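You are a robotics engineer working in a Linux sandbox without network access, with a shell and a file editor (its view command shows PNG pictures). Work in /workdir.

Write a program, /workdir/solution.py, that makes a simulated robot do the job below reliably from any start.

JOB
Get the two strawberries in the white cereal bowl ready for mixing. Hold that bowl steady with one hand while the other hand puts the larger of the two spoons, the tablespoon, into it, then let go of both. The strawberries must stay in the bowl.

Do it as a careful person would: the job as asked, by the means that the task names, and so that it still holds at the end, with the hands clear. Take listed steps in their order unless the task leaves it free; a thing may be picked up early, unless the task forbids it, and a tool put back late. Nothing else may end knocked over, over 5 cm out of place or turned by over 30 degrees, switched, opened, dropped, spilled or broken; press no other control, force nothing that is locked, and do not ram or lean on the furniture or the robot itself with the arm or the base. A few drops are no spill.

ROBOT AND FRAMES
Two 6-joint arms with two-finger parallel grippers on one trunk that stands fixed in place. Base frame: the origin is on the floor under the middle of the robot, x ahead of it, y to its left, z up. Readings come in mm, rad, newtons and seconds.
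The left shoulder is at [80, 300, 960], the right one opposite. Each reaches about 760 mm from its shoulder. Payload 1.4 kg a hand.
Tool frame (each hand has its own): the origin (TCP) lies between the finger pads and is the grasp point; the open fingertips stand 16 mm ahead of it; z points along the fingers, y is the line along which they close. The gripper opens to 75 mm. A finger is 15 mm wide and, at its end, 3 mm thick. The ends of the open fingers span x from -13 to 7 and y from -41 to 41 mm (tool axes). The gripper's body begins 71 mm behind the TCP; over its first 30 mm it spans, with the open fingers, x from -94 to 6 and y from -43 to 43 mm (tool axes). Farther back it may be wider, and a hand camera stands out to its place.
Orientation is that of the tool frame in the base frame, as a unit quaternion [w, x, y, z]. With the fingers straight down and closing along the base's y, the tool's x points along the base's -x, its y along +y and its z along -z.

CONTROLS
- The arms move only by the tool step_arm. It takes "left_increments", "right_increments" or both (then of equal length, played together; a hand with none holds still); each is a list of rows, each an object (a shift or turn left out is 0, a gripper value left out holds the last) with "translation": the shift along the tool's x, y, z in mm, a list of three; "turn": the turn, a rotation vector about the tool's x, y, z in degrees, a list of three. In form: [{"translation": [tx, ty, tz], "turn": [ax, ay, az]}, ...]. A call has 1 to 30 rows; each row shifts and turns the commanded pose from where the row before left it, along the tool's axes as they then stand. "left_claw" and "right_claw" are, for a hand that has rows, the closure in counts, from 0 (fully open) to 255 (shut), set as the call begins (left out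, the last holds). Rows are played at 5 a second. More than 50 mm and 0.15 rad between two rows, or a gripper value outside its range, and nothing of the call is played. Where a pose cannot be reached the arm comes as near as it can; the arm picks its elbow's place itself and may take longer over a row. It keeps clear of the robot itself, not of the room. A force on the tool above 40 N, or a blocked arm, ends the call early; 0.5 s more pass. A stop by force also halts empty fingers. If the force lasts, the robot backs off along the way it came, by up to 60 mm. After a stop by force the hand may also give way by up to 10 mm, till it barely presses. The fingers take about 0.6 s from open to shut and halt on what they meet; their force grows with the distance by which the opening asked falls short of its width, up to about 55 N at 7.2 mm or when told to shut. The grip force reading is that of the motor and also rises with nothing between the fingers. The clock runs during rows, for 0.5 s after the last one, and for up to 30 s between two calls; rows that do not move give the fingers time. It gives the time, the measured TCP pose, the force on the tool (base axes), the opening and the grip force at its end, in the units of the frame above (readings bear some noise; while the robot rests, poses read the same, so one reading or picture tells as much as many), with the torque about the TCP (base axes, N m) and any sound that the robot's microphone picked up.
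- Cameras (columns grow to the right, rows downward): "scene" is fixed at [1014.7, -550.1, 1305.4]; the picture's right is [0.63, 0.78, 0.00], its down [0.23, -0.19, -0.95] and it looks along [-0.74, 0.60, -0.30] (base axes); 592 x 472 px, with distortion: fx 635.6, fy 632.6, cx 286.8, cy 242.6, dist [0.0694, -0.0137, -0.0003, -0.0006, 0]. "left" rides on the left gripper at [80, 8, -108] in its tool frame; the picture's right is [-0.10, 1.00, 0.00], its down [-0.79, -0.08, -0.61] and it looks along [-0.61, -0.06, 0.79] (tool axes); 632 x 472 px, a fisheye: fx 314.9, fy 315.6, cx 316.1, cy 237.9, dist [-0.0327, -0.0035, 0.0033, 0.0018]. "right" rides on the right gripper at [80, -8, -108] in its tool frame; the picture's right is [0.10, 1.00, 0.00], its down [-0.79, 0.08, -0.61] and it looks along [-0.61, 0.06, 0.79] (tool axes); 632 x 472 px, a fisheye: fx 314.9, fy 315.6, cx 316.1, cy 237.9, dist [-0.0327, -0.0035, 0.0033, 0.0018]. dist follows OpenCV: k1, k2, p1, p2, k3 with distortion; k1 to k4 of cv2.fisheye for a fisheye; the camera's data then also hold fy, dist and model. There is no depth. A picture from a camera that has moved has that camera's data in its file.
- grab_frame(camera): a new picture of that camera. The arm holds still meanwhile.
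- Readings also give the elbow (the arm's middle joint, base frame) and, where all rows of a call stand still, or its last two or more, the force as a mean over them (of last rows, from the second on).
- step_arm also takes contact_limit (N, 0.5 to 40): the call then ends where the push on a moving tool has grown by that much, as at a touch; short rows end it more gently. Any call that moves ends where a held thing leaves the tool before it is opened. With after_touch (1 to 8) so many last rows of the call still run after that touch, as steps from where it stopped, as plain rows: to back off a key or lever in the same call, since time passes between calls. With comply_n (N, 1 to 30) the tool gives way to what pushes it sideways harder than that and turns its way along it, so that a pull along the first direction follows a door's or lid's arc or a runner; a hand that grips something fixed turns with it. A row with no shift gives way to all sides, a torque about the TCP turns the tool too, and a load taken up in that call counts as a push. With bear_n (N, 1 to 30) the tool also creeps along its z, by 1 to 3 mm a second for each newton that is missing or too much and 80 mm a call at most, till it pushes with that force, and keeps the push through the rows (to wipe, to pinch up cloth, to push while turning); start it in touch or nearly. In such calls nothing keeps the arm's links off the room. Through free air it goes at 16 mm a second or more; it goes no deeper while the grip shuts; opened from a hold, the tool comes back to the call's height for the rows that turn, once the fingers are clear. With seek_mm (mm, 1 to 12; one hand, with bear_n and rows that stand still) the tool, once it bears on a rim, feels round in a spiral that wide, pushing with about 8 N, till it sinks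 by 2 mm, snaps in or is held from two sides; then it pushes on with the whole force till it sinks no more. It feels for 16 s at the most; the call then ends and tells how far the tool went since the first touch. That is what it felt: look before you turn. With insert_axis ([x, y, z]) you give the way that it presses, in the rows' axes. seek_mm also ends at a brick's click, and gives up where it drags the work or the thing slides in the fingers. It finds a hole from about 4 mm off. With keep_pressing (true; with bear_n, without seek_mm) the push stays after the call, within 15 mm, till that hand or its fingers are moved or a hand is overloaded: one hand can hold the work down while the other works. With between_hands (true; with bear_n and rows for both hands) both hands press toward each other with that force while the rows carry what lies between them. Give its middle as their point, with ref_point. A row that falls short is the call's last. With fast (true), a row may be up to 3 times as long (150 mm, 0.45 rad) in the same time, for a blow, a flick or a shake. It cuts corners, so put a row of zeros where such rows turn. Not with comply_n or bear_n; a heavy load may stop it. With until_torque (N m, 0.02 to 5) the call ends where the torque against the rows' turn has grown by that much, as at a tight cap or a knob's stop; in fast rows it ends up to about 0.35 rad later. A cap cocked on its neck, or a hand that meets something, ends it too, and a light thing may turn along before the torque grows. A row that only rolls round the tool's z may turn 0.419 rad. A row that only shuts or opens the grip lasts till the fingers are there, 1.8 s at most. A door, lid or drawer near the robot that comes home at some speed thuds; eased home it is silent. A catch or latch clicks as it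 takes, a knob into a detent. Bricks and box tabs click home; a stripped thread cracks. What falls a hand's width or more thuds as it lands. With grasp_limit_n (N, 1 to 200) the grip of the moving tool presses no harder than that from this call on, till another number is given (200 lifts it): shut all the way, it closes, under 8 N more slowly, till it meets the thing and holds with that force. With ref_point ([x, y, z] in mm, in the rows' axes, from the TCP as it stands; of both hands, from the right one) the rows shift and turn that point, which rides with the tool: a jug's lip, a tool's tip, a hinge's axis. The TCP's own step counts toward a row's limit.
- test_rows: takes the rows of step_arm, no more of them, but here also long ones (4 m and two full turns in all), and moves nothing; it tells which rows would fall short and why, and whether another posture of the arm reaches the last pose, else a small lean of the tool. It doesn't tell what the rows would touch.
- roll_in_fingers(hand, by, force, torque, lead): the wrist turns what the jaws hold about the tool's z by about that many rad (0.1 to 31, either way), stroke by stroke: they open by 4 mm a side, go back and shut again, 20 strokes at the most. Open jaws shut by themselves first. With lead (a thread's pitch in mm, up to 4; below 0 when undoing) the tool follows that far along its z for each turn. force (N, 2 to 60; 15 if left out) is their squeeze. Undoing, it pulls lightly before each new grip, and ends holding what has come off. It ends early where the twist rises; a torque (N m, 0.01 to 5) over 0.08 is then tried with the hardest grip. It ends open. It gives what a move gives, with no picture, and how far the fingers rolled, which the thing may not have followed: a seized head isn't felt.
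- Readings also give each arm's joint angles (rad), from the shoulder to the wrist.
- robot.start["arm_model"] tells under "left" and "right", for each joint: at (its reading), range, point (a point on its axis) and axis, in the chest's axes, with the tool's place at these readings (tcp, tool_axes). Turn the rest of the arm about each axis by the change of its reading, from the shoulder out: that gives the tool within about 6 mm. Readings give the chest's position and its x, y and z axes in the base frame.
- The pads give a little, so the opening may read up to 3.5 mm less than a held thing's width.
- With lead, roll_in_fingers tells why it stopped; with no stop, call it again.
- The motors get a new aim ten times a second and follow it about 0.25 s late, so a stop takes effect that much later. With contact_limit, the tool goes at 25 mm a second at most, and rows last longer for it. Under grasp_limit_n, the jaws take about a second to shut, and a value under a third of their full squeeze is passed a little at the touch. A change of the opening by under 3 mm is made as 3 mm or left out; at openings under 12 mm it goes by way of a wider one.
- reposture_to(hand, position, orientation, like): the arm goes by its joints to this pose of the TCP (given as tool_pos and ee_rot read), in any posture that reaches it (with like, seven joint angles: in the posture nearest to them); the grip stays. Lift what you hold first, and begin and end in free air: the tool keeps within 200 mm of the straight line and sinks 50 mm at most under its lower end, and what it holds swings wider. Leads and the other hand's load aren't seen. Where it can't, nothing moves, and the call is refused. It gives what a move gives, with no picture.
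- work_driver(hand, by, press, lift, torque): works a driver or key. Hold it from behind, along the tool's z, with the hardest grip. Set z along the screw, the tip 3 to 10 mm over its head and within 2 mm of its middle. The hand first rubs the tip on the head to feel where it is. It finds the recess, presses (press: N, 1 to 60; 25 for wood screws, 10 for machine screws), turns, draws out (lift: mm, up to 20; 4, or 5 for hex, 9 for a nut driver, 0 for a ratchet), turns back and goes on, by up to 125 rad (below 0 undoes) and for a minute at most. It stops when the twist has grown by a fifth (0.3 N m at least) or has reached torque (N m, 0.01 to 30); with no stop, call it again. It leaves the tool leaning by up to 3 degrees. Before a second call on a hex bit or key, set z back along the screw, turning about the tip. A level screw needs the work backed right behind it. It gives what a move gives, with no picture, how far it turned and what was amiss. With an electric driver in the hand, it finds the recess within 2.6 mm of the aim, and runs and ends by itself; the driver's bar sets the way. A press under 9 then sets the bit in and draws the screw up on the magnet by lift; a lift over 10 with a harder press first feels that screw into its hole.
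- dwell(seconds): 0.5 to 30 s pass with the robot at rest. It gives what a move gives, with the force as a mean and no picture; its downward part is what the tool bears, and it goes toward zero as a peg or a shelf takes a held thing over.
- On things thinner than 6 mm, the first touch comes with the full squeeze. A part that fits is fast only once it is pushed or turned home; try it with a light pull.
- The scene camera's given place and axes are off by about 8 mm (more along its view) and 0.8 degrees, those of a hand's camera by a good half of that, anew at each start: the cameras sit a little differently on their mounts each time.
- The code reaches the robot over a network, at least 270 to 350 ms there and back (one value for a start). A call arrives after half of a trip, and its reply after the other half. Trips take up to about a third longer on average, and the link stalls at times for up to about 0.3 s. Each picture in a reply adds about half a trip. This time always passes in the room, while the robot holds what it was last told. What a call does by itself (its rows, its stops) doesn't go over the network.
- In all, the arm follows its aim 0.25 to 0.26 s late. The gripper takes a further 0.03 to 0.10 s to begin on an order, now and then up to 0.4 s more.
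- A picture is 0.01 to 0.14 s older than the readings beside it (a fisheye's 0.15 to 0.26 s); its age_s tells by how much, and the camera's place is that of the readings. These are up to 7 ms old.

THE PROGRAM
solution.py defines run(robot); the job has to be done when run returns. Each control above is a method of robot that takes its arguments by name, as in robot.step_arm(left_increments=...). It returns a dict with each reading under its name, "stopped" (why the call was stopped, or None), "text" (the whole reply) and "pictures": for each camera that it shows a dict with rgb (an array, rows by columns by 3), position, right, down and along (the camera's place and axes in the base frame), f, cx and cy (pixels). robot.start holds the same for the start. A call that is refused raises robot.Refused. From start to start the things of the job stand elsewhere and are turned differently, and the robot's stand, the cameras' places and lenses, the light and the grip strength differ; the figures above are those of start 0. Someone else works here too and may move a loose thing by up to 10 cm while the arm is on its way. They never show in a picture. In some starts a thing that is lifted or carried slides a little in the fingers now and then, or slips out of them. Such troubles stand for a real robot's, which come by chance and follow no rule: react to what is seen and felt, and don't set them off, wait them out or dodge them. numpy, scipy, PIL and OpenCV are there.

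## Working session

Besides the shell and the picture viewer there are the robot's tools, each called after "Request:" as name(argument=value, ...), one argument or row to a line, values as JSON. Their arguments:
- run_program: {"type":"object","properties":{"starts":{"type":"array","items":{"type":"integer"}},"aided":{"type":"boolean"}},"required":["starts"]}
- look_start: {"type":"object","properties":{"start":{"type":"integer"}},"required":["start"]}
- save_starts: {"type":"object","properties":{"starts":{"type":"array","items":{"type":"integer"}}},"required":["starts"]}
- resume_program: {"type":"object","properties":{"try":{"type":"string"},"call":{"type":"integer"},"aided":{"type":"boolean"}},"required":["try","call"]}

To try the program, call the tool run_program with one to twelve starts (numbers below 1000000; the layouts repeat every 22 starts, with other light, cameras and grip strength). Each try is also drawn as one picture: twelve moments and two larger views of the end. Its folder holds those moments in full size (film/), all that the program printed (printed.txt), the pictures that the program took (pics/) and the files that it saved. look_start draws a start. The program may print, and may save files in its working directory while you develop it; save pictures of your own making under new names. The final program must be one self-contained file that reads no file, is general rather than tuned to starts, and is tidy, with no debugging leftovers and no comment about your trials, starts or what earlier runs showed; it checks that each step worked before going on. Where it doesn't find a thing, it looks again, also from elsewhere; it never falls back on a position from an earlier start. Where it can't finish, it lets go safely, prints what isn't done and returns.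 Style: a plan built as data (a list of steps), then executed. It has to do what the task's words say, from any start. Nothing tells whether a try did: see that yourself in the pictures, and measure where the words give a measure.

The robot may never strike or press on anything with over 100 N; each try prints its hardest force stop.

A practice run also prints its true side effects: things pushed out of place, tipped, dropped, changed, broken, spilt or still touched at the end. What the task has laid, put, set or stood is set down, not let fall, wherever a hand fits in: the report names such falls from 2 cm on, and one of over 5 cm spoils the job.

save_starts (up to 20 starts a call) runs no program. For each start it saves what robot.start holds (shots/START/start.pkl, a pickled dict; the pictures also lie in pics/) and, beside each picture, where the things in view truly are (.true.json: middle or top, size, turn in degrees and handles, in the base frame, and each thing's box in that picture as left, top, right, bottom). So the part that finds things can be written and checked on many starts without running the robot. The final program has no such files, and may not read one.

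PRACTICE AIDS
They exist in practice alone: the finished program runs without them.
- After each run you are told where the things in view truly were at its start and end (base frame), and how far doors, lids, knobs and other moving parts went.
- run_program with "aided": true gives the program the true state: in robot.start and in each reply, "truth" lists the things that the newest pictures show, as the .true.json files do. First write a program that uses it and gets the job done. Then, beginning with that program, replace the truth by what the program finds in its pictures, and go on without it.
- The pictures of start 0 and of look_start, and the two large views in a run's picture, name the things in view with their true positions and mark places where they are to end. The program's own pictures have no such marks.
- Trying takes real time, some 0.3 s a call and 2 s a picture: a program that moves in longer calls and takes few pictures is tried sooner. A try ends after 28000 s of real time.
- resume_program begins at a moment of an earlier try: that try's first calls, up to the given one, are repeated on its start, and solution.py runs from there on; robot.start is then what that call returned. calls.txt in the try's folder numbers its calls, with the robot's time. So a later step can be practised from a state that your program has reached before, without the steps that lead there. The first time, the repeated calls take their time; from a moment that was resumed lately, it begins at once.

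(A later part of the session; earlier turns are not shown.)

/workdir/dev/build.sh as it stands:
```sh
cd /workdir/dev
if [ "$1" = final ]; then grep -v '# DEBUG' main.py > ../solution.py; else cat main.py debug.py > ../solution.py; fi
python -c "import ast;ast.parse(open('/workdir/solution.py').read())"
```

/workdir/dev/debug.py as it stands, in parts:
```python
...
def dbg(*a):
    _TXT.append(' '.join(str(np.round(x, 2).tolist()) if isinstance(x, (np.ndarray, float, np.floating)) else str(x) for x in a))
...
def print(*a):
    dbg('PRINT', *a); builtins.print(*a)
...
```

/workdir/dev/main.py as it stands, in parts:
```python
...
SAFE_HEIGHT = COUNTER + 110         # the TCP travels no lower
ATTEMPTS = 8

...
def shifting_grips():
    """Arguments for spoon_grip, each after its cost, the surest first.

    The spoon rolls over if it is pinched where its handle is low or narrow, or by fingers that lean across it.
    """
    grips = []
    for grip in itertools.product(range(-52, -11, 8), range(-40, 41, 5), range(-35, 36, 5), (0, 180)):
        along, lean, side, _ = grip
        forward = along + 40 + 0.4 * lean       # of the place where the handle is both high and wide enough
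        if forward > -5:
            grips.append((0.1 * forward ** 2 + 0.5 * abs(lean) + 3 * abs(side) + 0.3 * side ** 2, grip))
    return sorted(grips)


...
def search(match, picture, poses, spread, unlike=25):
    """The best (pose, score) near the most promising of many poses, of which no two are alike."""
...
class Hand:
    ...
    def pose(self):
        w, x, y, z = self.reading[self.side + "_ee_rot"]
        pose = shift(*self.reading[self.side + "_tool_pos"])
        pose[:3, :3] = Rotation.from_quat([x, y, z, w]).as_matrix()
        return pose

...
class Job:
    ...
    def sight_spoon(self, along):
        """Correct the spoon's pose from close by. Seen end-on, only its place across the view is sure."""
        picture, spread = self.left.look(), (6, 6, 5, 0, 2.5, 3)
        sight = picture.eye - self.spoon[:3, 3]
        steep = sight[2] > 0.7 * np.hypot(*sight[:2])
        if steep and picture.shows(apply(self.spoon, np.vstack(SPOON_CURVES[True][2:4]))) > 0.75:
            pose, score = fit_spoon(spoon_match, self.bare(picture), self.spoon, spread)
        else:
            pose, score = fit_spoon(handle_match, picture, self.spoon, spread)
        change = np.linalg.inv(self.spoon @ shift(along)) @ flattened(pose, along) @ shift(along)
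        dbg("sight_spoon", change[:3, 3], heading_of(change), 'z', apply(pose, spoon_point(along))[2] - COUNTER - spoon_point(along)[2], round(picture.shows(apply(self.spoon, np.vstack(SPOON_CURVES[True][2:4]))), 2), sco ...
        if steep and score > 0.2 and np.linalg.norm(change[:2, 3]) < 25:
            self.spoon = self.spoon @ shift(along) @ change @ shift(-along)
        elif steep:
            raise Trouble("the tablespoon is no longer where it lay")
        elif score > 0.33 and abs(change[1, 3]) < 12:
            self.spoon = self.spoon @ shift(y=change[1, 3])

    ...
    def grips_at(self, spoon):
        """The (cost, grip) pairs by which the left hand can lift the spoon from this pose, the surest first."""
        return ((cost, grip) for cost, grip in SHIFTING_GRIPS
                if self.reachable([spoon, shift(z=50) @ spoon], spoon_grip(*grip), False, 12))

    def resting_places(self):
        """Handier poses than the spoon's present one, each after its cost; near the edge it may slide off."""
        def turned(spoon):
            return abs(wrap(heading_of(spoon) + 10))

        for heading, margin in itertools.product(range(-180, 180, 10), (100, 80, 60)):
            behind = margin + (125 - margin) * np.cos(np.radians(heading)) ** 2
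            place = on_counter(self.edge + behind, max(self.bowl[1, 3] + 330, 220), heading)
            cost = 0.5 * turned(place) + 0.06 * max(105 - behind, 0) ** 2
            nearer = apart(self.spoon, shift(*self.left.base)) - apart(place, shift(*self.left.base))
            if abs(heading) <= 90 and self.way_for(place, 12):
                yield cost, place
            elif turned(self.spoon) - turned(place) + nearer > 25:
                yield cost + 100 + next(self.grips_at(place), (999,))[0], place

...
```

```bash
cd /workdir/dev && python sumry.py 025 | sed -E 's/ s0\.[0-9]+[TF]//g; s/ r0\.[0-9]+//g; s/ ck[0-9.\/]+//g; s/the held thing left the too/SLIP/g; s/the tablespoon is no longer/MOVED/g; s/ in0\.[0-9]+//g' | cut -c1-520
cat > t_slip.py <<'EOF'
import glob,re,sys
for p in sorted(glob.glob(f'/workdir/runs/{sys.argv[1]}_start*/dbg.txt')):
    L=open(p).read().split('\n'); last=None; wait=None
    for l in L:
        m=re.search(r'spoon (\[.*?\]) y(\S+) t(\d+)',l); b=re.search(r'bowl (\[.*?\]) y',l)
        if b: edge=eval(b[1])[0]-155
        if m and wait: print(p.split('/')[-2],wait,'from',last,'landed',m[1],m[2],'t'+m[3],'behind edge',round(eval(m[1])[0]-edge)); wait=None
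        if m: last=(m[1],m[2])
        if 'left the tool' in l and 'PRINT' not in l: wait=re.search(r' l (n\d+ \[.*?\])',l)[1]+' '+re.search(r'row \d+',l)[0]
EOF
python t_slip.py 025
```

```text
264 L0 S0.58 shift (-36,5,10,0) -40 89.38 0.3 w10.8 t6 S0.56 shift (-44,15,0,0) -10 32.53 0 w11.8 t7 S0.54 way (66,-62,20) w11.8 t5 DONE END rel (-21,38) z954 t20 bowl moved (3,-4) y-93.0
265 L1 S0.44 shift (-36,-20,5,0) -80 59.37 0.3 w11.9 t4 S0.48 way (45,-62,14) w14.0 t3 DONE END rel (-19,41) z954 t21 bowl moved (1,0) y-92.0
266 L2 S0.52 shift (-28,-10,0,180) -70 62.75 0 w12.2 t3 S0.43 way (45,-52,20) w12.7 t3 ! SLIP ! it does not show the tables S0.44 way (45,-52,20) w12.4 t4 ! SLIP ! it does not show the tables S0.49 way (45,-47,20) w12.5 t4 DONE END rel (-30,30) z954 t19 bowl moved (4,1) y-96.0
273 L9 S0.46 shift (-36,-10,0,180) 50 -124.1 0 ! MOVED S0.6 S0.5 shift (-36,-20,0,180) 60 -120.44 0 w13.7 t3 S0.52 way (45,-57,14) w14.0 t4 ! SLIP ! it does not show the tables S0.52 way (45,-52,14) w14.4 t3 DONE END rel (-27,35) z954 t20 bowl moved (0,-2) y-93.0
278 L14 S0.46 shift (-28,-25,0,180) 70 -100.73 0 ! MOVED S0.49 S0.52 shift (-28,-25,0,180) 70 -93.93 0 w12.5 t0 ! SLIP S0.26 S0.41 shift (-36,-10,0,180) 50 -126.93 0 w16.0 t167 S0.39 way (45,-57,14) w2.5 t91 DONE END rel (-40,44) z958 t14 bowl moved (1,2) y-91.0
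283 L19 S0.46 shift (-20,-35,0,0) 100 -0.43 0 ! MOVED S0.51 S0.53 shift (-20,-35,-5,0) 100 -4.35 0 w16.4 t38 S0.42 shift (-44,0,-15,0) 30 -73.23 0 w2.0 t73 S0.49 shift (-52,25,0,0) -10 -69.56 0 w13.7 t4 S0.6 way (72,-52,20) w14.8 t3 DONE END rel (-27,32) z954 t19 bowl moved (2,1) y-92.0
1004 L14 S0.55 shift (-28,-25,0,180) 70 -100.74 0 w12.4 t2 S0.52 way (45,-62,14) w12.8 t4 DONE END rel (-23,45) z956 t18 bowl moved (4,-4) y-96.0
1005 L15 S0.4 shift (-36,-5,0,180) -60 126 0 ! MOVED S0.49 S0.46 shift (-28,-15,0,180) -70 117.86 0 w10.9 t2 ! SLIP S0.27 S0.42 shift (-36,-10,0,180) -70 117.42 0 w12.5 t4 ! SLIP S0.39 shift (-36,-10,0,180) -70 123 0 w12.5 t3 S0.43 way (42,-62,20) w13.7 t4 ! SLIP ! it does not show the tables S0.41 way (42,-62,20) w14.0 t4 DONE END rel (-16,40) z954 t19 bowl moved (2,3) y-92.0
1008 L18 S0.53 shift (-36,-10,0,180) 50 -160.39 0 ! MOVED S0.56 S0.47 shift (-28,-30,0,180) 70 -126.36 0 w12.2 t2 S0.51 way (45,-57,20) w13.3 t5 DONE END rel (-24,41) z955 t19 bowl moved (2,2) y-91.0
1009 L19 S0.5 shift (-12,-40,0,180) -120 137.15 0 w9.9 t9 S0.5 shift (-44,5,15,0) -30 88.63 0 w1.4 t70 S0.53 shift (-44,15,0,0) -10 42 0 w12.4 t4 S0.55 way (72,-47,20) w14.6 t3 DONE END rel (-32,33) z954 t22 bowl moved (4,-2) y-95.0
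025_start1005 n27 [462.9, 284.7, 940.3] row 8 from ('[501.0, 240.0, 921.0]', '173.0') landed [457.0, 269.0, 910.0] 173.0 t4 behind edge 112
025_start1005 n3 [490.2, 264.5, 945.6] row 3 from ('[457.0, 268.0, 911.0]', '172.0') landed [457.0, 265.0, 910.0] 168.0 t4 behind edge 112
025_start1005 n3 [410.3, 342.3, 938.5] row 3 from ('[433.0, 290.0, 910.0]', '-69.0') landed [426.0, 296.0, 910.0] -70.0 t4 behind edge 80
025_start266 n3 [444.5, 286.1, 945.0] row 3 from ('[456.0, 239.0, 910.0]', '-67.0') landed [457.0, 246.0, 910.0] -69.0 t4 behind edge 112
025_start266 n3 [448.3, 290.7, 945.0] row 3 from ('[458.0, 246.0, 911.0]', '-69.0') landed [460.0, 252.0, 910.0] -69.0 t4 behind edge 114
025_start273 n30 [406.0, 148.6, 940.6] row 5 from ('[441.0, 212.0, 933.0]', '55.0') landed [442.0, 189.0, 910.0] 45.0 t4 behind edge 97
025_start278 n30 [468.2, 138.2, 933.1] row 11 from ('[424.0, -8.0, 914.0]', '166.0') landed [435.0, 109.0, 911.0] 180.0 t167 behind edge 90
```

```bash
cd /workdir/dev && sed -i 's/^ATTEMPTS = 8$/ATTEMPTS = 10/' main.py && python - <<'EOF'
s = open('main.py').read()
def rep(a, b):
    global s
    assert s.count(a) == 1, (s.count(a), a)
    s = s.replace(a, b)
rep('''    """Arguments for spoon_grip, each after its cost, the surest first.''', '''    """The (cost, arguments for spoon_grip) of grips that move the spoon on the counter, the surest first.''')
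rep('''        forward = along + 40 + 0.4 * lean       # of the place where the handle is both high and wide enough''',
    '''        forward = along + 40 + 0.4 * lean       # how far past the place where it is both high and wide enough''')
rep('''        """The (cost, grip) pairs by which the left hand can lift the spoon from this pose, the surest first."""''',
    '''        """Those of the shifting grips by which the left hand can lift the spoon from this pose."""''')
rep('''        """Handier poses than the spoon's present one, each after its cost; near the edge it may slide off."""''',
    '''        """The (cost, pose) of handier places for the spoon; those near the edge, where it may fall, cost more."""''')
open('main.py', 'w').write(s)
EOF
bash build.sh final; cp ../solution.py final_v2.py; cd /workdir; awk 'length>120{print FNR": "length}' solution.py; grep -n -i "dbg\|debug\|truth\|open(\|pickle" solution.py; diff dev/final_v1.py solution.py | grep '^>' | cut -c3-; python -c "import solution; print(len(solution.SHIFTING_GRIPS), len(solution.PLAN))"; rm -rf __pycache__
```

```text
ATTEMPTS = 10
def shifting_grips():
    """The (cost, arguments for spoon_grip) of grips that move the spoon on the counter, the surest first.

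    The spoon rolls over if it is pinched where its handle is low or narrow, or by fingers that lean across it.
    """
    grips = []
    for grip in itertools.product(range(-52, -11, 8), range(-40, 41, 5), range(-35, 36, 5), (0, 180)):
        along, lean, side, _ = grip
        forward = along + 40 + 0.4 * lean       # how far past the place where it is both high and wide enough
        if forward > -5:
            grips.append((0.1 * forward ** 2 + 0.5 * abs(lean) + 3 * abs(side) + 0.3 * side ** 2, grip))
    return sorted(grips)


SHIFTING_GRIPS = shifting_grips()


    def grips_at(self, spoon):
        """Those of the shifting grips by which the left hand can lift the spoon from this pose."""
        return ((cost, grip) for cost, grip in SHIFTING_GRIPS
                if self.reachable([spoon, shift(z=50) @ spoon], spoon_grip(*grip), False, 12))

        """The (cost, pose) of handier places for the spoon; those near the edge, where it may fall, cost more."""
        for heading, margin in itertools.product(range(-180, 180, 10), (100, 80, 60)):
            behind = margin + (125 - margin) * np.cos(np.radians(heading)) ** 2
            cost = 0.5 * turned(place) + 0.06 * max(105 - behind, 0) ** 2
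            if abs(heading) <= 90 and self.way_for(place, 12):
                yield cost, place
                yield cost + 100 + next(self.grips_at(place), (999,))[0], place
        options = itertools.product(self.grips_at(self.spoon), self.resting_places())
        for (_, choice), (_, place) in sorted(options, key=lambda option: option[0][0] + option[1][0]):
2340 13
```

Request:
run_program(
  starts=[2002,2003,2004,2005,2006,2007,2008,2009,2010,2011,2012],
)

```text
start 2002: the program ran to its end; ended at 332 s after 160 calls; force stops 0; side effects: none; picture: runs/026_start2002/film.png
truly, at the start (base frame, mm): tablespoon middle [513.0, 151.0, 910.0], turned -126.0 degrees; dessert bowl middle [600.0, -100.0, 934.0], turned -90.0 degrees; strawberry middle [582.0, -107.0, 921.0], turned -62.0 degrees; strawberry middle [616.0, -86.0, 921.0], turned -79.0 degrees; right island cupboard door middle [529.0, -179.0, 511.0], turned to 0.0 degrees (shut 0.0, open 108.0); left island cupboard door middle [529.0, 179.0, 511.0], turned to 0.0 degrees (shut 0.0, open 108.0); top utensil unit drawer middle [728.0, -582.0, 780.0], slid to 0.0 (shut 0.0, open 475.0); top cutlery unit drawer middle [728.0, 582.0, 780.0], slid to 0.0 (shut 0.0, open 475.0)
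truly, at the end (base frame, mm): tablespoon middle [574.0, -52.0, 957.0], turned -56.0 degrees; dessert bowl middle [601.0, -100.0, 934.0], turned -92.0 degrees; strawberry middle [593.0, -120.0, 921.0], turned -54.0 degrees; strawberry middle [617.0, -87.0, 921.0], turned -78.0 degrees; strawberry slice middle [872.0, -36.0, 964.0], turned -121.0 degrees; strawberry slice middle [866.0, 7.0, 958.0], turned 0.0 degrees; strawberry slice middle [876.0, -16.0, 956.0], turned 68.0 degrees; strawberry slice middle [896.0, -30.0, 958.0], turned 11.0 degrees; strawberry slice middle [877.0, 23.0, 956.0], turned 157.0 degrees; strawberry slice middle [891.0, 4.0, 954.0], turned -1.0 degrees; strawberry slice middle [904.0, 9.0, 959.0], turned -82.0 degrees; strawberry slice middle [916.0, -28.0, 955.0], turned -32.0 degrees; cutting board middle [900.0, 0.0, 909.0], turned -90.0 degrees; glass bowl middle [907.0, 4.0, 943.0], turned -90.0 degrees; strawberry slice middle [922.0, -5.0, 960.0], turned 126.0 degrees; strawberry slice middle [907.0, 32.0, 956.0], turned 110.0 degrees
truly, parts that move: right island cupboard door turns from 0 (shut) to 108 (open) degrees: 0 at the start, 0 to 0 on the way, 0 at the end; left island cupboard door turns from 0 (shut) to 108 (open) degrees: 0 at the start, 0 to 0 on the way, 0 at the end; top utensil unit drawer slides from 0 (shut) to 475 (open) mm: 0 at the start, 0 to 0 on the way, 0 at the end; top cutlery unit drawer slides from 0 (shut) to 475 (open) mm: 0 at the start, 0 to 0 on the way, 0 at the end; clamshell lid turns from 0 (shut) to 180 (open) degrees: 180 at the start, 180 to 180 on the way, 180 at the end; second cutlery unit drawer slides from 0 (shut) to 475 (open) mm: 0 at the start, 0 to 0 on the way, 0 at the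 end
Could not lay the tablespoon handy: the tablespoon is no longer where it lay.
Could not lay the tablespoon handy: the tablespoon could not be laid handy.
Done: the tablespoon is in the bowl with the strawberries.

start 2003: the program ran to its end; ended at 230 s after 111 calls; force stops 0; side effects: none; picture: runs/026_start2003/film.png
truly, at the start (base frame, mm): tablespoon middle [532.0, 95.0, 910.0], turned -137.0 degrees; dessert bowl middle [500.0, -150.0, 934.0], turned -90.0 degrees; strawberry middle [482.0, -157.0, 921.0], turned -62.0 degrees; right island cupboard door middle [429.0, -229.0, 511.0], turned to 0.0 degrees (shut 0.0, open 108.0); left island cupboard door middle [429.0, 129.0, 511.0], turned to 0.0 degrees (shut 0.0, open 108.0)
truly, at the end (base frame, mm): tablespoon middle [484.0, -112.0, 954.0], turned -58.0 degrees; dessert bowl middle [503.0, -149.0, 934.0], turned -94.0 degrees; strawberry middle [491.0, -166.0, 921.0], turned -59.0 degrees; strawberry middle [519.0, -135.0, 921.0], turned -80.0 degrees; strawberry slice middle [772.0, -86.0, 964.0], turned -121.0 degrees; strawberry slice middle [766.0, -43.0, 958.0], turned 0.0 degrees; strawberry slice middle [777.0, -27.0, 956.0], turned 157.0 degrees; strawberry slice middle [804.0, -41.0, 959.0], turned -82.0 degrees; glass bowl middle [807.0, -46.0, 943.0], turned -90.0 degrees; cutting board middle [800.0, -50.0, 909.0], turned -90.0 degrees; strawberry slice middle [807.0, -18.0, 956.0], turned 110.0 degrees; strawberry slice middle [822.0, -55.0, 960.0], turned 126.0 degrees; strawberry slice middle [835.0, -48.0, 970.0], turned -155.0 degrees; strawberry slice middle [837.0, -31.0, 955.0], turned 4.0 degrees; strawberry slice middle [844.0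, -34.0, 960.0], turned 86.0 degrees; teaspoon middle [715.0, -450.0, 907.0], turned -15.0 degrees
truly, parts that move: right island cupboard door turns from 0 (shut) to 108 (open) degrees: 0 at the start, 0 to 0 on the way, 0 at the end; left island cupboard door turns from 0 (shut) to 108 (open) degrees: 0 at the start, 0 to 0 on the way, 0 at the end; top cutlery unit drawer slides from 0 (shut) to 475 (open) mm: 0 at the start, 0 to 0 on the way, 0 at the end; top utensil unit drawer slides from 0 (shut) to 475 (open) mm: 0 at the start, 0 to 0 on the way, 0 at the end; clamshell lid turns from 0 (shut) to 180 (open) degrees: 180 at the start, 180 to 180 on the way, 180 at the end
Could not bring the tablespoon over the bowl: the left arm stopped in row 3 (left hand): the held thing left the tool; the commanded pose is now the measured one.
Could not confirm what is in the bowl: it does not show the tablespoon.
Done: the tablespoon is in the bowl with the strawberries.

start 2004: the program ran to its end; ended at 168 s after 80 calls; force stops 0; side effects: none; picture: runs/026_start2004/film.png
truly, at the start (base frame, mm): tablespoon middle [468.0, 227.0, 910.0], turned -129.0 degrees; dessert bowl middle [500.0, -100.0, 934.0], turned -90.0 degrees; strawberry middle [482.0, -107.0, 921.0], turned -62.0 degrees; right island cupboard door middle [429.0, -179.0, 511.0], turned to 0.0 degrees (shut 0.0, open 108.0); left island cupboard door middle [429.0, 179.0, 511.0], turned to 0.0 degrees (shut 0.0, open 108.0)
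truly, at the end (base frame, mm): tablespoon middle [478.0, -62.0, 955.0], turned -54.0 degrees; dessert bowl middle [503.0, -102.0, 934.0], turned -95.0 degrees; strawberry middle [489.0, -120.0, 922.0], turned -73.0 degrees; strawberry middle [519.0, -88.0, 921.0], turned -78.0 degrees; strawberry slice middle [772.0, -36.0, 964.0], turned -121.0 degrees; strawberry slice middle [777.0, 23.0, 956.0], turned 157.0 degrees; strawberry slice middle [804.0, 9.0, 959.0], turned -82.0 degrees; glass bowl middle [807.0, 4.0, 943.0], turned -90.0 degrees; cutting board middle [800.0, 0.0, 909.0], turned -90.0 degrees; strawberry slice middle [822.0, -5.0, 960.0], turned 126.0 degrees; strawberry slice middle [807.0, 32.0, 956.0], turned 110.0 degrees; strawberry slice middle [835.0, 2.0, 970.0], turned -155.0 degrees; strawberry slice middle [837.0, 19.0, 955.0], turned 4.0 degrees; teaspoon middle [715.0, -400.0, 907.0], turned -15.0 degrees; strawberry slice middle [844.0, 16.0, 960.0], turned 86.0 degrees
truly, parts that move: right island cupboard door turns from 0 (shut) to 108 (open) degrees: 0 at the start, 0 to 0 on the way, 0 at the end; left island cupboard door turns from 0 (shut) to 108 (open) degrees: 0 at the start, 0 to 0 on the way, 0 at the end; top cutlery unit drawer slides from 0 (shut) to 475 (open) mm: 0 at the start, 0 to 0 on the way, 0 at the end; top utensil unit drawer slides from 0 (shut) to 475 (open) mm: 0 at the start, 0 to 0 on the way, 0 at the end; clamshell lid turns from 0 (shut) to 180 (open) degrees: 180 at the start, 180 to 180 on the way, 180 at the end
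Could not lay the tablespoon handy: the tablespoon is no longer where it lay.
Done: the tablespoon is in the bowl with the strawberries.

start 2005: the program ran to its end; ended at 102 s after 49 calls; force stops 0; side effects: none; picture: runs/026_start2005/film.png
truly, at the start (base frame, mm): tablespoon middle [472.0, 190.0, 910.0], turned -65.0 degrees; dessert bowl middle [500.0, -50.0, 934.0], turned -90.0 degrees; strawberry middle [482.0, -57.0, 921.0], turned -62.0 degrees; left island cupboard door middle [429.0, 229.0, 511.0], turned to 0.0 degrees (shut 0.0, open 108.0); right island cupboard door middle [429.0, -129.0, 511.0], turned to 0.0 degrees (shut 0.0, open 108.0); top utensil unit drawer middle [628.0, -532.0, 780.0], slid to 0.0 (shut 0.0, open 475.0)
truly, at the end (base frame, mm): tablespoon middle [475.0, -11.0, 954.0], turned -59.0 degrees; dessert bowl middle [499.0, -51.0, 934.0], turned -90.0 degrees; strawberry middle [479.0, -45.0, 922.0], turned -18.0 degrees; strawberry middle [514.0, -35.0, 921.0], turned -77.0 degrees; strawberry slice middle [772.0, 14.0, 964.0], turned -121.0 degrees; strawberry slice middle [777.0, 73.0, 956.0], turned 157.0 degrees; strawberry slice middle [791.0, 54.0, 954.0], turned -1.0 degrees; strawberry slice middle [804.0, 59.0, 959.0], turned -82.0 degrees; glass bowl middle [807.0, 54.0, 943.0], turned -90.0 degrees; cutting board middle [800.0, 50.0, 909.0], turned -90.0 degrees; strawberry slice middle [822.0, 45.0, 960.0], turned 126.0 degrees; strawberry slice middle [807.0, 82.0, 956.0], turned 110.0 degrees; teaspoon middle [715.0, -350.0, 907.0], turned -15.0 degrees; strawberry slice middle [835.0, 52.0, 970.0], turned -155.0 degrees; strawberry slice middle [837.0, 69.0, 955.0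], turned 4.0 degrees; strawberry slice middle [844.0, 66.0, 960.0], turned 86.0 degrees
truly, parts that move: left island cupboard door turns from 0 (shut) to 108 (open) degrees: 0 at the start, 0 to 0 on the way, 0 at the end; right island cupboard door turns from 0 (shut) to 108 (open) degrees: 0 at the start, 0 to 0 on the way, 0 at the end; top utensil unit drawer slides from 0 (shut) to 475 (open) mm: 0 at the start, 0 to 0 on the way, 0 at the end; top cutlery unit drawer slides from 0 (shut) to 475 (open) mm: 0 at the start, 0 to 0 on the way, 0 at the end; clamshell lid turns from 0 (shut) to 180 (open) degrees: 180 at the start, 180 to 180 on the way, 180 at the end
Done: the tablespoon is in the bowl with the strawberries.

start 2006: the program ran to its end; ended at 139 s after 67 calls; force stops 0; side effects: none; picture: runs/026_start2006/film.png
truly, at the start (base frame, mm): tablespoon middle [518.0, 73.0, 910.0], turned 39.0 degrees; dessert bowl middle [500.0, -100.0, 934.0], turned -90.0 degrees; strawberry middle [482.0, -107.0, 921.0], turned -62.0 degrees; right island cupboard door middle [429.0, -179.0, 511.0], turned to 0.0 degrees (shut 0.0, open 108.0); left island cupboard door middle [429.0, 179.0, 511.0], turned to 0.0 degrees (shut 0.0, open 108.0)
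truly, at the end (base frame, mm): tablespoon middle [476.0, -64.0, 954.0], turned -55.0 degrees; dessert bowl middle [500.0, -100.0, 934.0], turned -91.0 degrees; strawberry middle [480.0, -107.0, 921.0], turned -67.0 degrees; strawberry middle [517.0, -89.0, 920.0], turned -85.0 degrees; strawberry slice middle [772.0, -36.0, 964.0], turned -121.0 degrees; strawberry slice middle [766.0, 7.0, 958.0], turned 0.0 degrees; strawberry slice middle [776.0, -16.0, 956.0], turned 68.0 degrees; strawberry slice middle [796.0, -30.0, 958.0], turned 11.0 degrees; strawberry slice middle [777.0, 23.0, 956.0], turned 157.0 degrees; strawberry slice middle [791.0, 4.0, 954.0], turned -1.0 degrees; strawberry slice middle [803.0, -31.0, 942.0], turned -104.0 degrees; strawberry slice middle [804.0, 9.0, 959.0], turned -82.0 degrees; strawberry slice middle [790.0, 38.0, 950.0], turned -47.0 degrees; strawberry slice middle [816.0, -28.0, 955.0], turned -32.0 degrees; glass bowl middle [807.0, 4.0, 943.0], turned -90.0 degrees; cutting board middle [800.0, 0.0, 909.0], turned -90.0 degrees
truly, parts that move: right island cupboard door turns from 0 (shut) to 108 (open) degrees: 0 at the start, 0 to 0 on the way, 0 at the end; left island cupboard door turns from 0 (shut) to 108 (open) degrees: 0 at the start, 0 to 0 on the way, 0 at the end; top cutlery unit drawer slides from 0 (shut) to 475 (open) mm: 0 at the start, 0 to 0 on the way, 0 at the end; top utensil unit drawer slides from 0 (shut) to 475 (open) mm: 0 at the start, 0 to 0 on the way, 0 at the end; clamshell lid turns from 0 (shut) to 180 (open) degrees: 180 at the start, 180 to 180 on the way, 180 at the end
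Done: the tablespoon is in the bowl with the strawberries.

start 2007: the program ran to its end; ended at 98 s after 48 calls; force stops 0; side effects: none; picture: runs/026_start2007/film.png
truly, at the start (base frame, mm): tablespoon middle [494.0, 200.0, 910.0], turned -16.0 degrees; dessert bowl middle [500.0, -50.0, 934.0], turned -90.0 degrees; strawberry middle [482.0, -57.0, 921.0], turned -62.0 degrees; left island cupboard door middle [429.0, 229.0, 511.0], turned to 0.0 degrees (shut 0.0, open 108.0); right island cupboard door middle [429.0, -129.0, 511.0], turned to 0.0 degrees (shut 0.0, open 108.0)
truly, at the end (base frame, mm): tablespoon middle [480.0, -4.0, 956.0], turned -64.0 degrees; dessert bowl middle [500.0, -50.0, 934.0], turned -92.0 degrees; strawberry middle [480.0, -57.0, 921.0], turned -68.0 degrees; strawberry middle [516.0, -37.0, 921.0], turned -79.0 degrees; strawberry slice middle [772.0, 14.0, 964.0], turned -121.0 degrees; strawberry slice middle [766.0, 57.0, 958.0], turned 0.0 degrees; strawberry slice middle [776.0, 34.0, 956.0], turned 68.0 degrees; strawberry slice middle [796.0, 20.0, 958.0], turned 11.0 degrees; strawberry slice middle [777.0, 73.0, 956.0], turned 157.0 degrees; strawberry slice middle [791.0, 54.0, 954.0], turned -1.0 degrees; strawberry slice middle [804.0, 59.0, 959.0], turned -82.0 degrees; strawberry slice middle [790.0, 88.0, 950.0], turned -47.0 degrees; strawberry slice middle [816.0, 22.0, 955.0], turned -32.0 degrees; glass bowl middle [807.0, 54.0, 943.0], turned -90.0 degrees; cutting board middle [800.0, 50.0, 909.0], turned -90.0 degrees; strawberry slice middle [822.0, 45.0, 960.0], turned 126.0 degrees
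truly, parts that move: left island cupboard door turns from 0 (shut) to 108 (open) degrees: 0 at the start, 0 to 0 on the way, 0 at the end; right island cupboard door turns from 0 (shut) to 108 (open) degrees: 0 at the start, 0 to 0 on the way, 0 at the end; top cutlery unit drawer slides from 0 (shut) to 475 (open) mm: 0 at the start, 0 to 0 on the way, 0 at the end; top utensil unit drawer slides from 0 (shut) to 475 (open) mm: 0 at the start, 0 to 0 on the way, 0 at the end
Done: the tablespoon is in the bowl with the strawberries.

start 2008: the program ran to its end; ended at 101 s after 46 calls; force stops 0; side effects: none; picture: runs/026_start2008/film.png
truly, at the start (base frame, mm): tablespoon middle [510.0, 81.0, 910.0], turned -89.0 degrees; dessert bowl middle [450.0, -150.0, 934.0], turned -90.0 degrees; strawberry middle [432.0, -157.0, 921.0], turned -62.0 degrees; strawberry middle [466.0, -136.0, 921.0], turned -79.0 degrees
truly, at the end (base frame, mm): tablespoon middle [432.0, -109.0, 955.0], turned -59.0 degrees; dessert bowl middle [452.0, -152.0, 934.0], turned -93.0 degrees; strawberry middle [440.0, -171.0, 921.0], turned -65.0 degrees; strawberry middle [467.0, -138.0, 921.0], turned -80.0 degrees; strawberry slice middle [722.0, -86.0, 964.0], turned -121.0 degrees; strawberry slice middle [716.0, -43.0, 958.0], turned 0.0 degrees; strawberry slice middle [726.0, -66.0, 956.0], turned 68.0 degrees; strawberry slice middle [737.0, -73.0, 941.0], turned -134.0 degrees; strawberry slice middle [746.0, -80.0, 958.0], turned 11.0 degrees; strawberry slice middle [727.0, -27.0, 956.0], turned 157.0 degrees; strawberry slice middle [741.0, -46.0, 954.0], turned -1.0 degrees; strawberry slice middle [753.0, -81.0, 942.0],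 turned -104.0 degrees; strawberry slice middle [754.0, -41.0, 959.0], turned -82.0 degrees; glass bowl middle [757.0, -46.0, 943.0], turned -90.0 degrees; cutting board middle [750.0, -50.0, 909.0], turned -90.0 degrees; strawberry slice middle [757.0, -18.0, 956.0], turned 110.0 degrees
Done: the tablespoon is in the bowl with the strawberries.

start 2009: the program ran to its end; ended at 177 s after 79 calls; force stops 0; side effects: none; picture: runs/026_start2009/film.png
truly, at the start (base frame, mm): tablespoon middle [473.0, 105.0, 910.0], turned -136.0 degrees; dessert bowl middle [500.0, -100.0, 934.0], turned -90.0 degrees; strawberry middle [482.0, -107.0, 921.0], turned -62.0 degrees; strawberry middle [516.0, -86.0, 921.0], turned -79.0 degrees; right island cupboard door middle [429.0, -179.0, 511.0], turned to 0.0 degrees (shut 0.0, open 108.0); left island cupboard door middle [429.0, 179.0, 511.0], turned to 0.0 degrees (shut 0.0, open 108.0)
truly, at the end (base frame, mm): tablespoon middle [483.0, -59.0, 956.0], turned -58.0 degrees; dessert bowl middle [505.0, -102.0, 934.0], turned -96.0 degrees; strawberry middle [494.0, -121.0, 921.0], turned -87.0 degrees; strawberry middle [520.0, -88.0, 921.0], turned -88.0 degrees; strawberry slice middle [772.0, -36.0, 964.0], turned -121.0 degrees; strawberry slice middle [777.0, 23.0, 956.0], turned 157.0 degrees; strawberry slice middle [791.0, 4.0, 954.0], turned -1.0 degrees; strawberry slice middle [804.0, 9.0, 959.0], turned -82.0 degrees; glass bowl middle [807.0, 4.0, 943.0], turned -90.0 degrees; cutting board middle [800.0, 0.0, 909.0], turned -90.0 degrees; strawberry slice middle [822.0, -5.0, 960.0], turned 126.0 degrees; strawberry slice middle [807.0, 32.0, 956.0], turned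 110.0 degrees; strawberry slice middle [835.0, 2.0, 970.0], turned -155.0 degrees; strawberry slice middle [837.0, 19.0, 955.0], turned 4.0 degrees; teaspoon middle [715.0, -400.0, 907.0], turned -15.0 degrees; strawberry slice middle [844.0, 16.0, 960.0], turned 86.0 degrees
truly, parts that move: right island cupboard door turns from 0 (shut) to 108 (open) degrees: 0 at the start, 0 to 0 on the way, 0 at the end; left island cupboard door turns from 0 (shut) to 108 (open) degrees: 0 at the start, 0 to 0 on the way, 0 at the end; top cutlery unit drawer slides from 0 (shut) to 475 (open) mm: 0 at the start, 0 to 0 on the way, 0 at the end; top utensil unit drawer slides from 0 (shut) to 475 (open) mm: 0 at the start, 0 to 0 on the way, 0 at the end; clamshell lid turns from 0 (shut) to 180 (open) degrees: 180 at the start, 180 to 180 on the way, 180 at the end
Could not lay the tablespoon handy: the tablespoon is no longer where it lay.
Done: the tablespoon is in the bowl with the strawberries.

start 2010: the program ran to its end; ended at 99 s after 47 calls; force stops 0; side effects: none; picture: runs/026_start2010/film.png
truly, at the start (base frame, mm): tablespoon middle [385.0, 180.0, 910.0], turned -82.0 degrees; dessert bowl middle [450.0, -150.0, 934.0], turned -90.0 degrees; strawberry middle [432.0, -157.0, 921.0], turned -62.0 degrees; strawberry middle [466.0, -136.0, 921.0], turned -79.0 degrees; top cutlery unit drawer middle [578.0, 532.0, 780.0], slid to 0.0 (shut 0.0, open 475.0)
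truly, at the end (base frame, mm): tablespoon middle [431.0, -109.0, 954.0], turned -63.0 degrees; dessert bowl middle [450.0, -150.0, 934.0], turned -91.0 degrees; strawberry middle [429.0, -156.0, 921.0], turned -61.0 degrees; strawberry middle [466.0, -136.0, 920.0], turned -77.0 degrees; strawberry slice middle [722.0, -86.0, 964.0], turned -121.0 degrees; strawberry slice middle [727.0, -27.0, 956.0], turned 157.0 degrees; strawberry slice middle [741.0, -46.0, 954.0], turned -1.0 degrees; strawberry slice middle [754.0, -41.0, 959.0], turned -82.0 degrees; glass bowl middle [757.0, -46.0, 943.0], turned -90.0 degrees; cutting board middle [750.0, -50.0, 909.0], turned -90.0 degrees; strawberry slice middle [772.0, -55.0, 960.0], turned 126.0 degrees; strawberry slice middle [757.0, -18.0, 956.0], turned 110.0 degrees; strawberry slice middle [785.0, -48.0, 970.0], turned -155.0 degrees; strawberry slice middle [787.0, -31.0, 955.0], turned 4.0 degrees; strawberry slice middle [794.0, -34.0, 960.0], turned 86.0 degrees; teaspoon middle [665.0, -450.0, 907.0], turned -15.0 degrees
truly, parts that move: top cutlery unit drawer slides from 0 (shut) to 475 (open) mm: 0 at the start, 0 to 0 on the way, 0 at the end; clamshell lid turns from 0 (shut) to 180 (open) degrees: 180 at the start, 180 to 180 on the way, 180 at the end
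Done: the tablespoon is in the bowl with the strawberries.

start 2011: the program ran to its end; ended at 145 s after 68 calls; force stops 0; side effects: none; picture: runs/026_start2011/film.png
truly, at the start (base frame, mm): tablespoon middle [431.0, 180.0, 910.0], turned 170.0 degrees; dessert bowl middle [500.0, -150.0, 934.0], turned -90.0 degrees; strawberry middle [482.0, -157.0, 921.0], turned -62.0 degrees; top cutlery unit drawer middle [628.0, 532.0, 780.0], slid to 0.0 (shut 0.0, open 475.0); right island cupboard door middle [429.0, -229.0, 511.0], turned to 0.0 degrees (shut 0.0, open 108.0); second cutlery unit drawer middle [628.0, 532.0, 637.0], slid to 0.0 (shut 0.0, open 475.0)
truly, at the end (base frame, mm): tablespoon middle [481.0, -114.0, 955.0], turned -64.0 degrees; dessert bowl middle [502.0, -148.0, 934.0], turned -90.0 degrees; strawberry middle [484.0, -154.0, 921.0], turned -97.0 degrees; strawberry middle [517.0, -133.0, 921.0], turned -80.0 degrees; strawberry slice middle [772.0, -86.0, 964.0], turned -121.0 degrees; strawberry slice middle [804.0, -41.0, 959.0], turned -82.0 degrees; glass bowl middle [807.0, -46.0, 943.0], turned -90.0 degrees; cutting board middle [800.0, -50.0, 909.0], turned -90.0 degrees; strawberry slice middle [807.0, -18.0, 956.0], turned 110.0 degrees; strawberry slice middle [822.0, -55.0, 960.0], turned 126.0 degrees; strawberry slice middle [835.0, -48.0, 970.0], turned -155.0 degrees; strawberry slice middle [837.0, -31.0, 955.0], turned 4.0 degrees; strawberry slice middle [844.0, -34.0, 960.0], turned 86.0 degrees; teaspoon middle [715.0, -450.0, 907.0], turned -15.0 degrees
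truly, parts that move: top cutlery unit drawer slides from 0 (shut) to 475 (open) mm: 0 at the start, 0 to 0 on the way, 0 at the end; right island cupboard door turns from 0 (shut) to 108 (open) degrees: 0 at the start, 0 to 0 on the way, 0 at the end; second cutlery unit drawer slides from 0 (shut) to 475 (open) mm: 0 at the start, 0 to 0 on the way, 0 at the end; top utensil unit drawer slides from 0 (shut) to 475 (open) mm: 0 at the start, 0 to 0 on the way, 0 at the end; left island cupboard door turns from 0 (shut) to 108 (open) degrees: 0 at the start, 0 to 0 on the way, 0 at the end
Done: the tablespoon is in the bowl with the strawberries.

start 2012: the program ran to its end; ended at 164 s after 73 calls; force stops 0; side effects: none; picture: runs/026_start2012/film.png
truly, at the start (base frame, mm): tablespoon middle [459.0, 51.0, 910.0], turned -10.0 degrees; dessert bowl middle [500.0, -150.0, 934.0], turned -90.0 degrees; strawberry middle [482.0, -157.0, 921.0], turned -62.0 degrees; right island cupboard door middle [429.0, -229.0, 511.0], turned to 0.0 degrees (shut 0.0, open 108.0); left island cupboard door middle [429.0, 129.0, 511.0], turned to 0.0 degrees (shut 0.0, open 108.0); top cutlery unit drawer middle [628.0, 532.0, 780.0], slid to 0.0 (shut 0.0, open 475.0)
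truly, at the end (base frame, mm): tablespoon middle [475.0, -101.0, 956.0], turned -61.0 degrees; dessert bowl middle [500.0, -150.0, 934.0], turned -89.0 degrees; strawberry middle [480.0, -157.0, 921.0], turned -63.0 degrees; strawberry middle [515.0, -135.0, 921.0], turned -78.0 degrees; strawberry slice middle [772.0, -86.0, 964.0], turned -121.0 degrees; strawberry slice middle [766.0, -43.0, 958.0], turned 0.0 degrees; strawberry slice middle [804.0, -41.0, 959.0], turned -82.0 degrees; glass bowl middle [807.0, -46.0, 943.0], turned -90.0 degrees; cutting board middle [800.0, -50.0, 909.0], turned -90.0 degrees; strawberry slice middle [807.0, -18.0, 956.0], turned 110.0 degrees; strawberry slice middle [822.0, -55.0, 960.0], turned 126.0 degrees; strawberry slice middle [835.0, -48.0, 970.0], turned -155.0 degrees; strawberry slice middle [837.0, -31.0, 955.0], turned 4.0 degrees; strawberry slice middle [844.0, -34.0, 960.0], turned 86.0 degrees; teaspoon middle [715.0, -450.0, 907.0], turned -15.0 degrees
truly, parts that move: right island cupboard door turns from 0 (shut) to 108 (open) degrees: 0 at the start, 0 to 0 on the way, 0 at the end; left island cupboard door turns from 0 (shut) to 108 (open) degrees: 0 at the start, 0 to 0 on the way, 0 at the end; top cutlery unit drawer slides from 0 (shut) to 475 (open) mm: 0 at the start, 0 to 0 on the way, 0 at the end; top utensil unit drawer slides from 0 (shut) to 475 (open) mm: 0 at the start, 0 to 0 on the way, 0 at the end; clamshell lid turns from 0 (shut) to 180 (open) degrees: 180 at the start, 180 to 180 on the way, 180 at the end
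Could not bring the tablespoon over the bowl: the tablespoon is no longer where it lay.
Done: the tablespoon is in the bowl with the strawberries.
```

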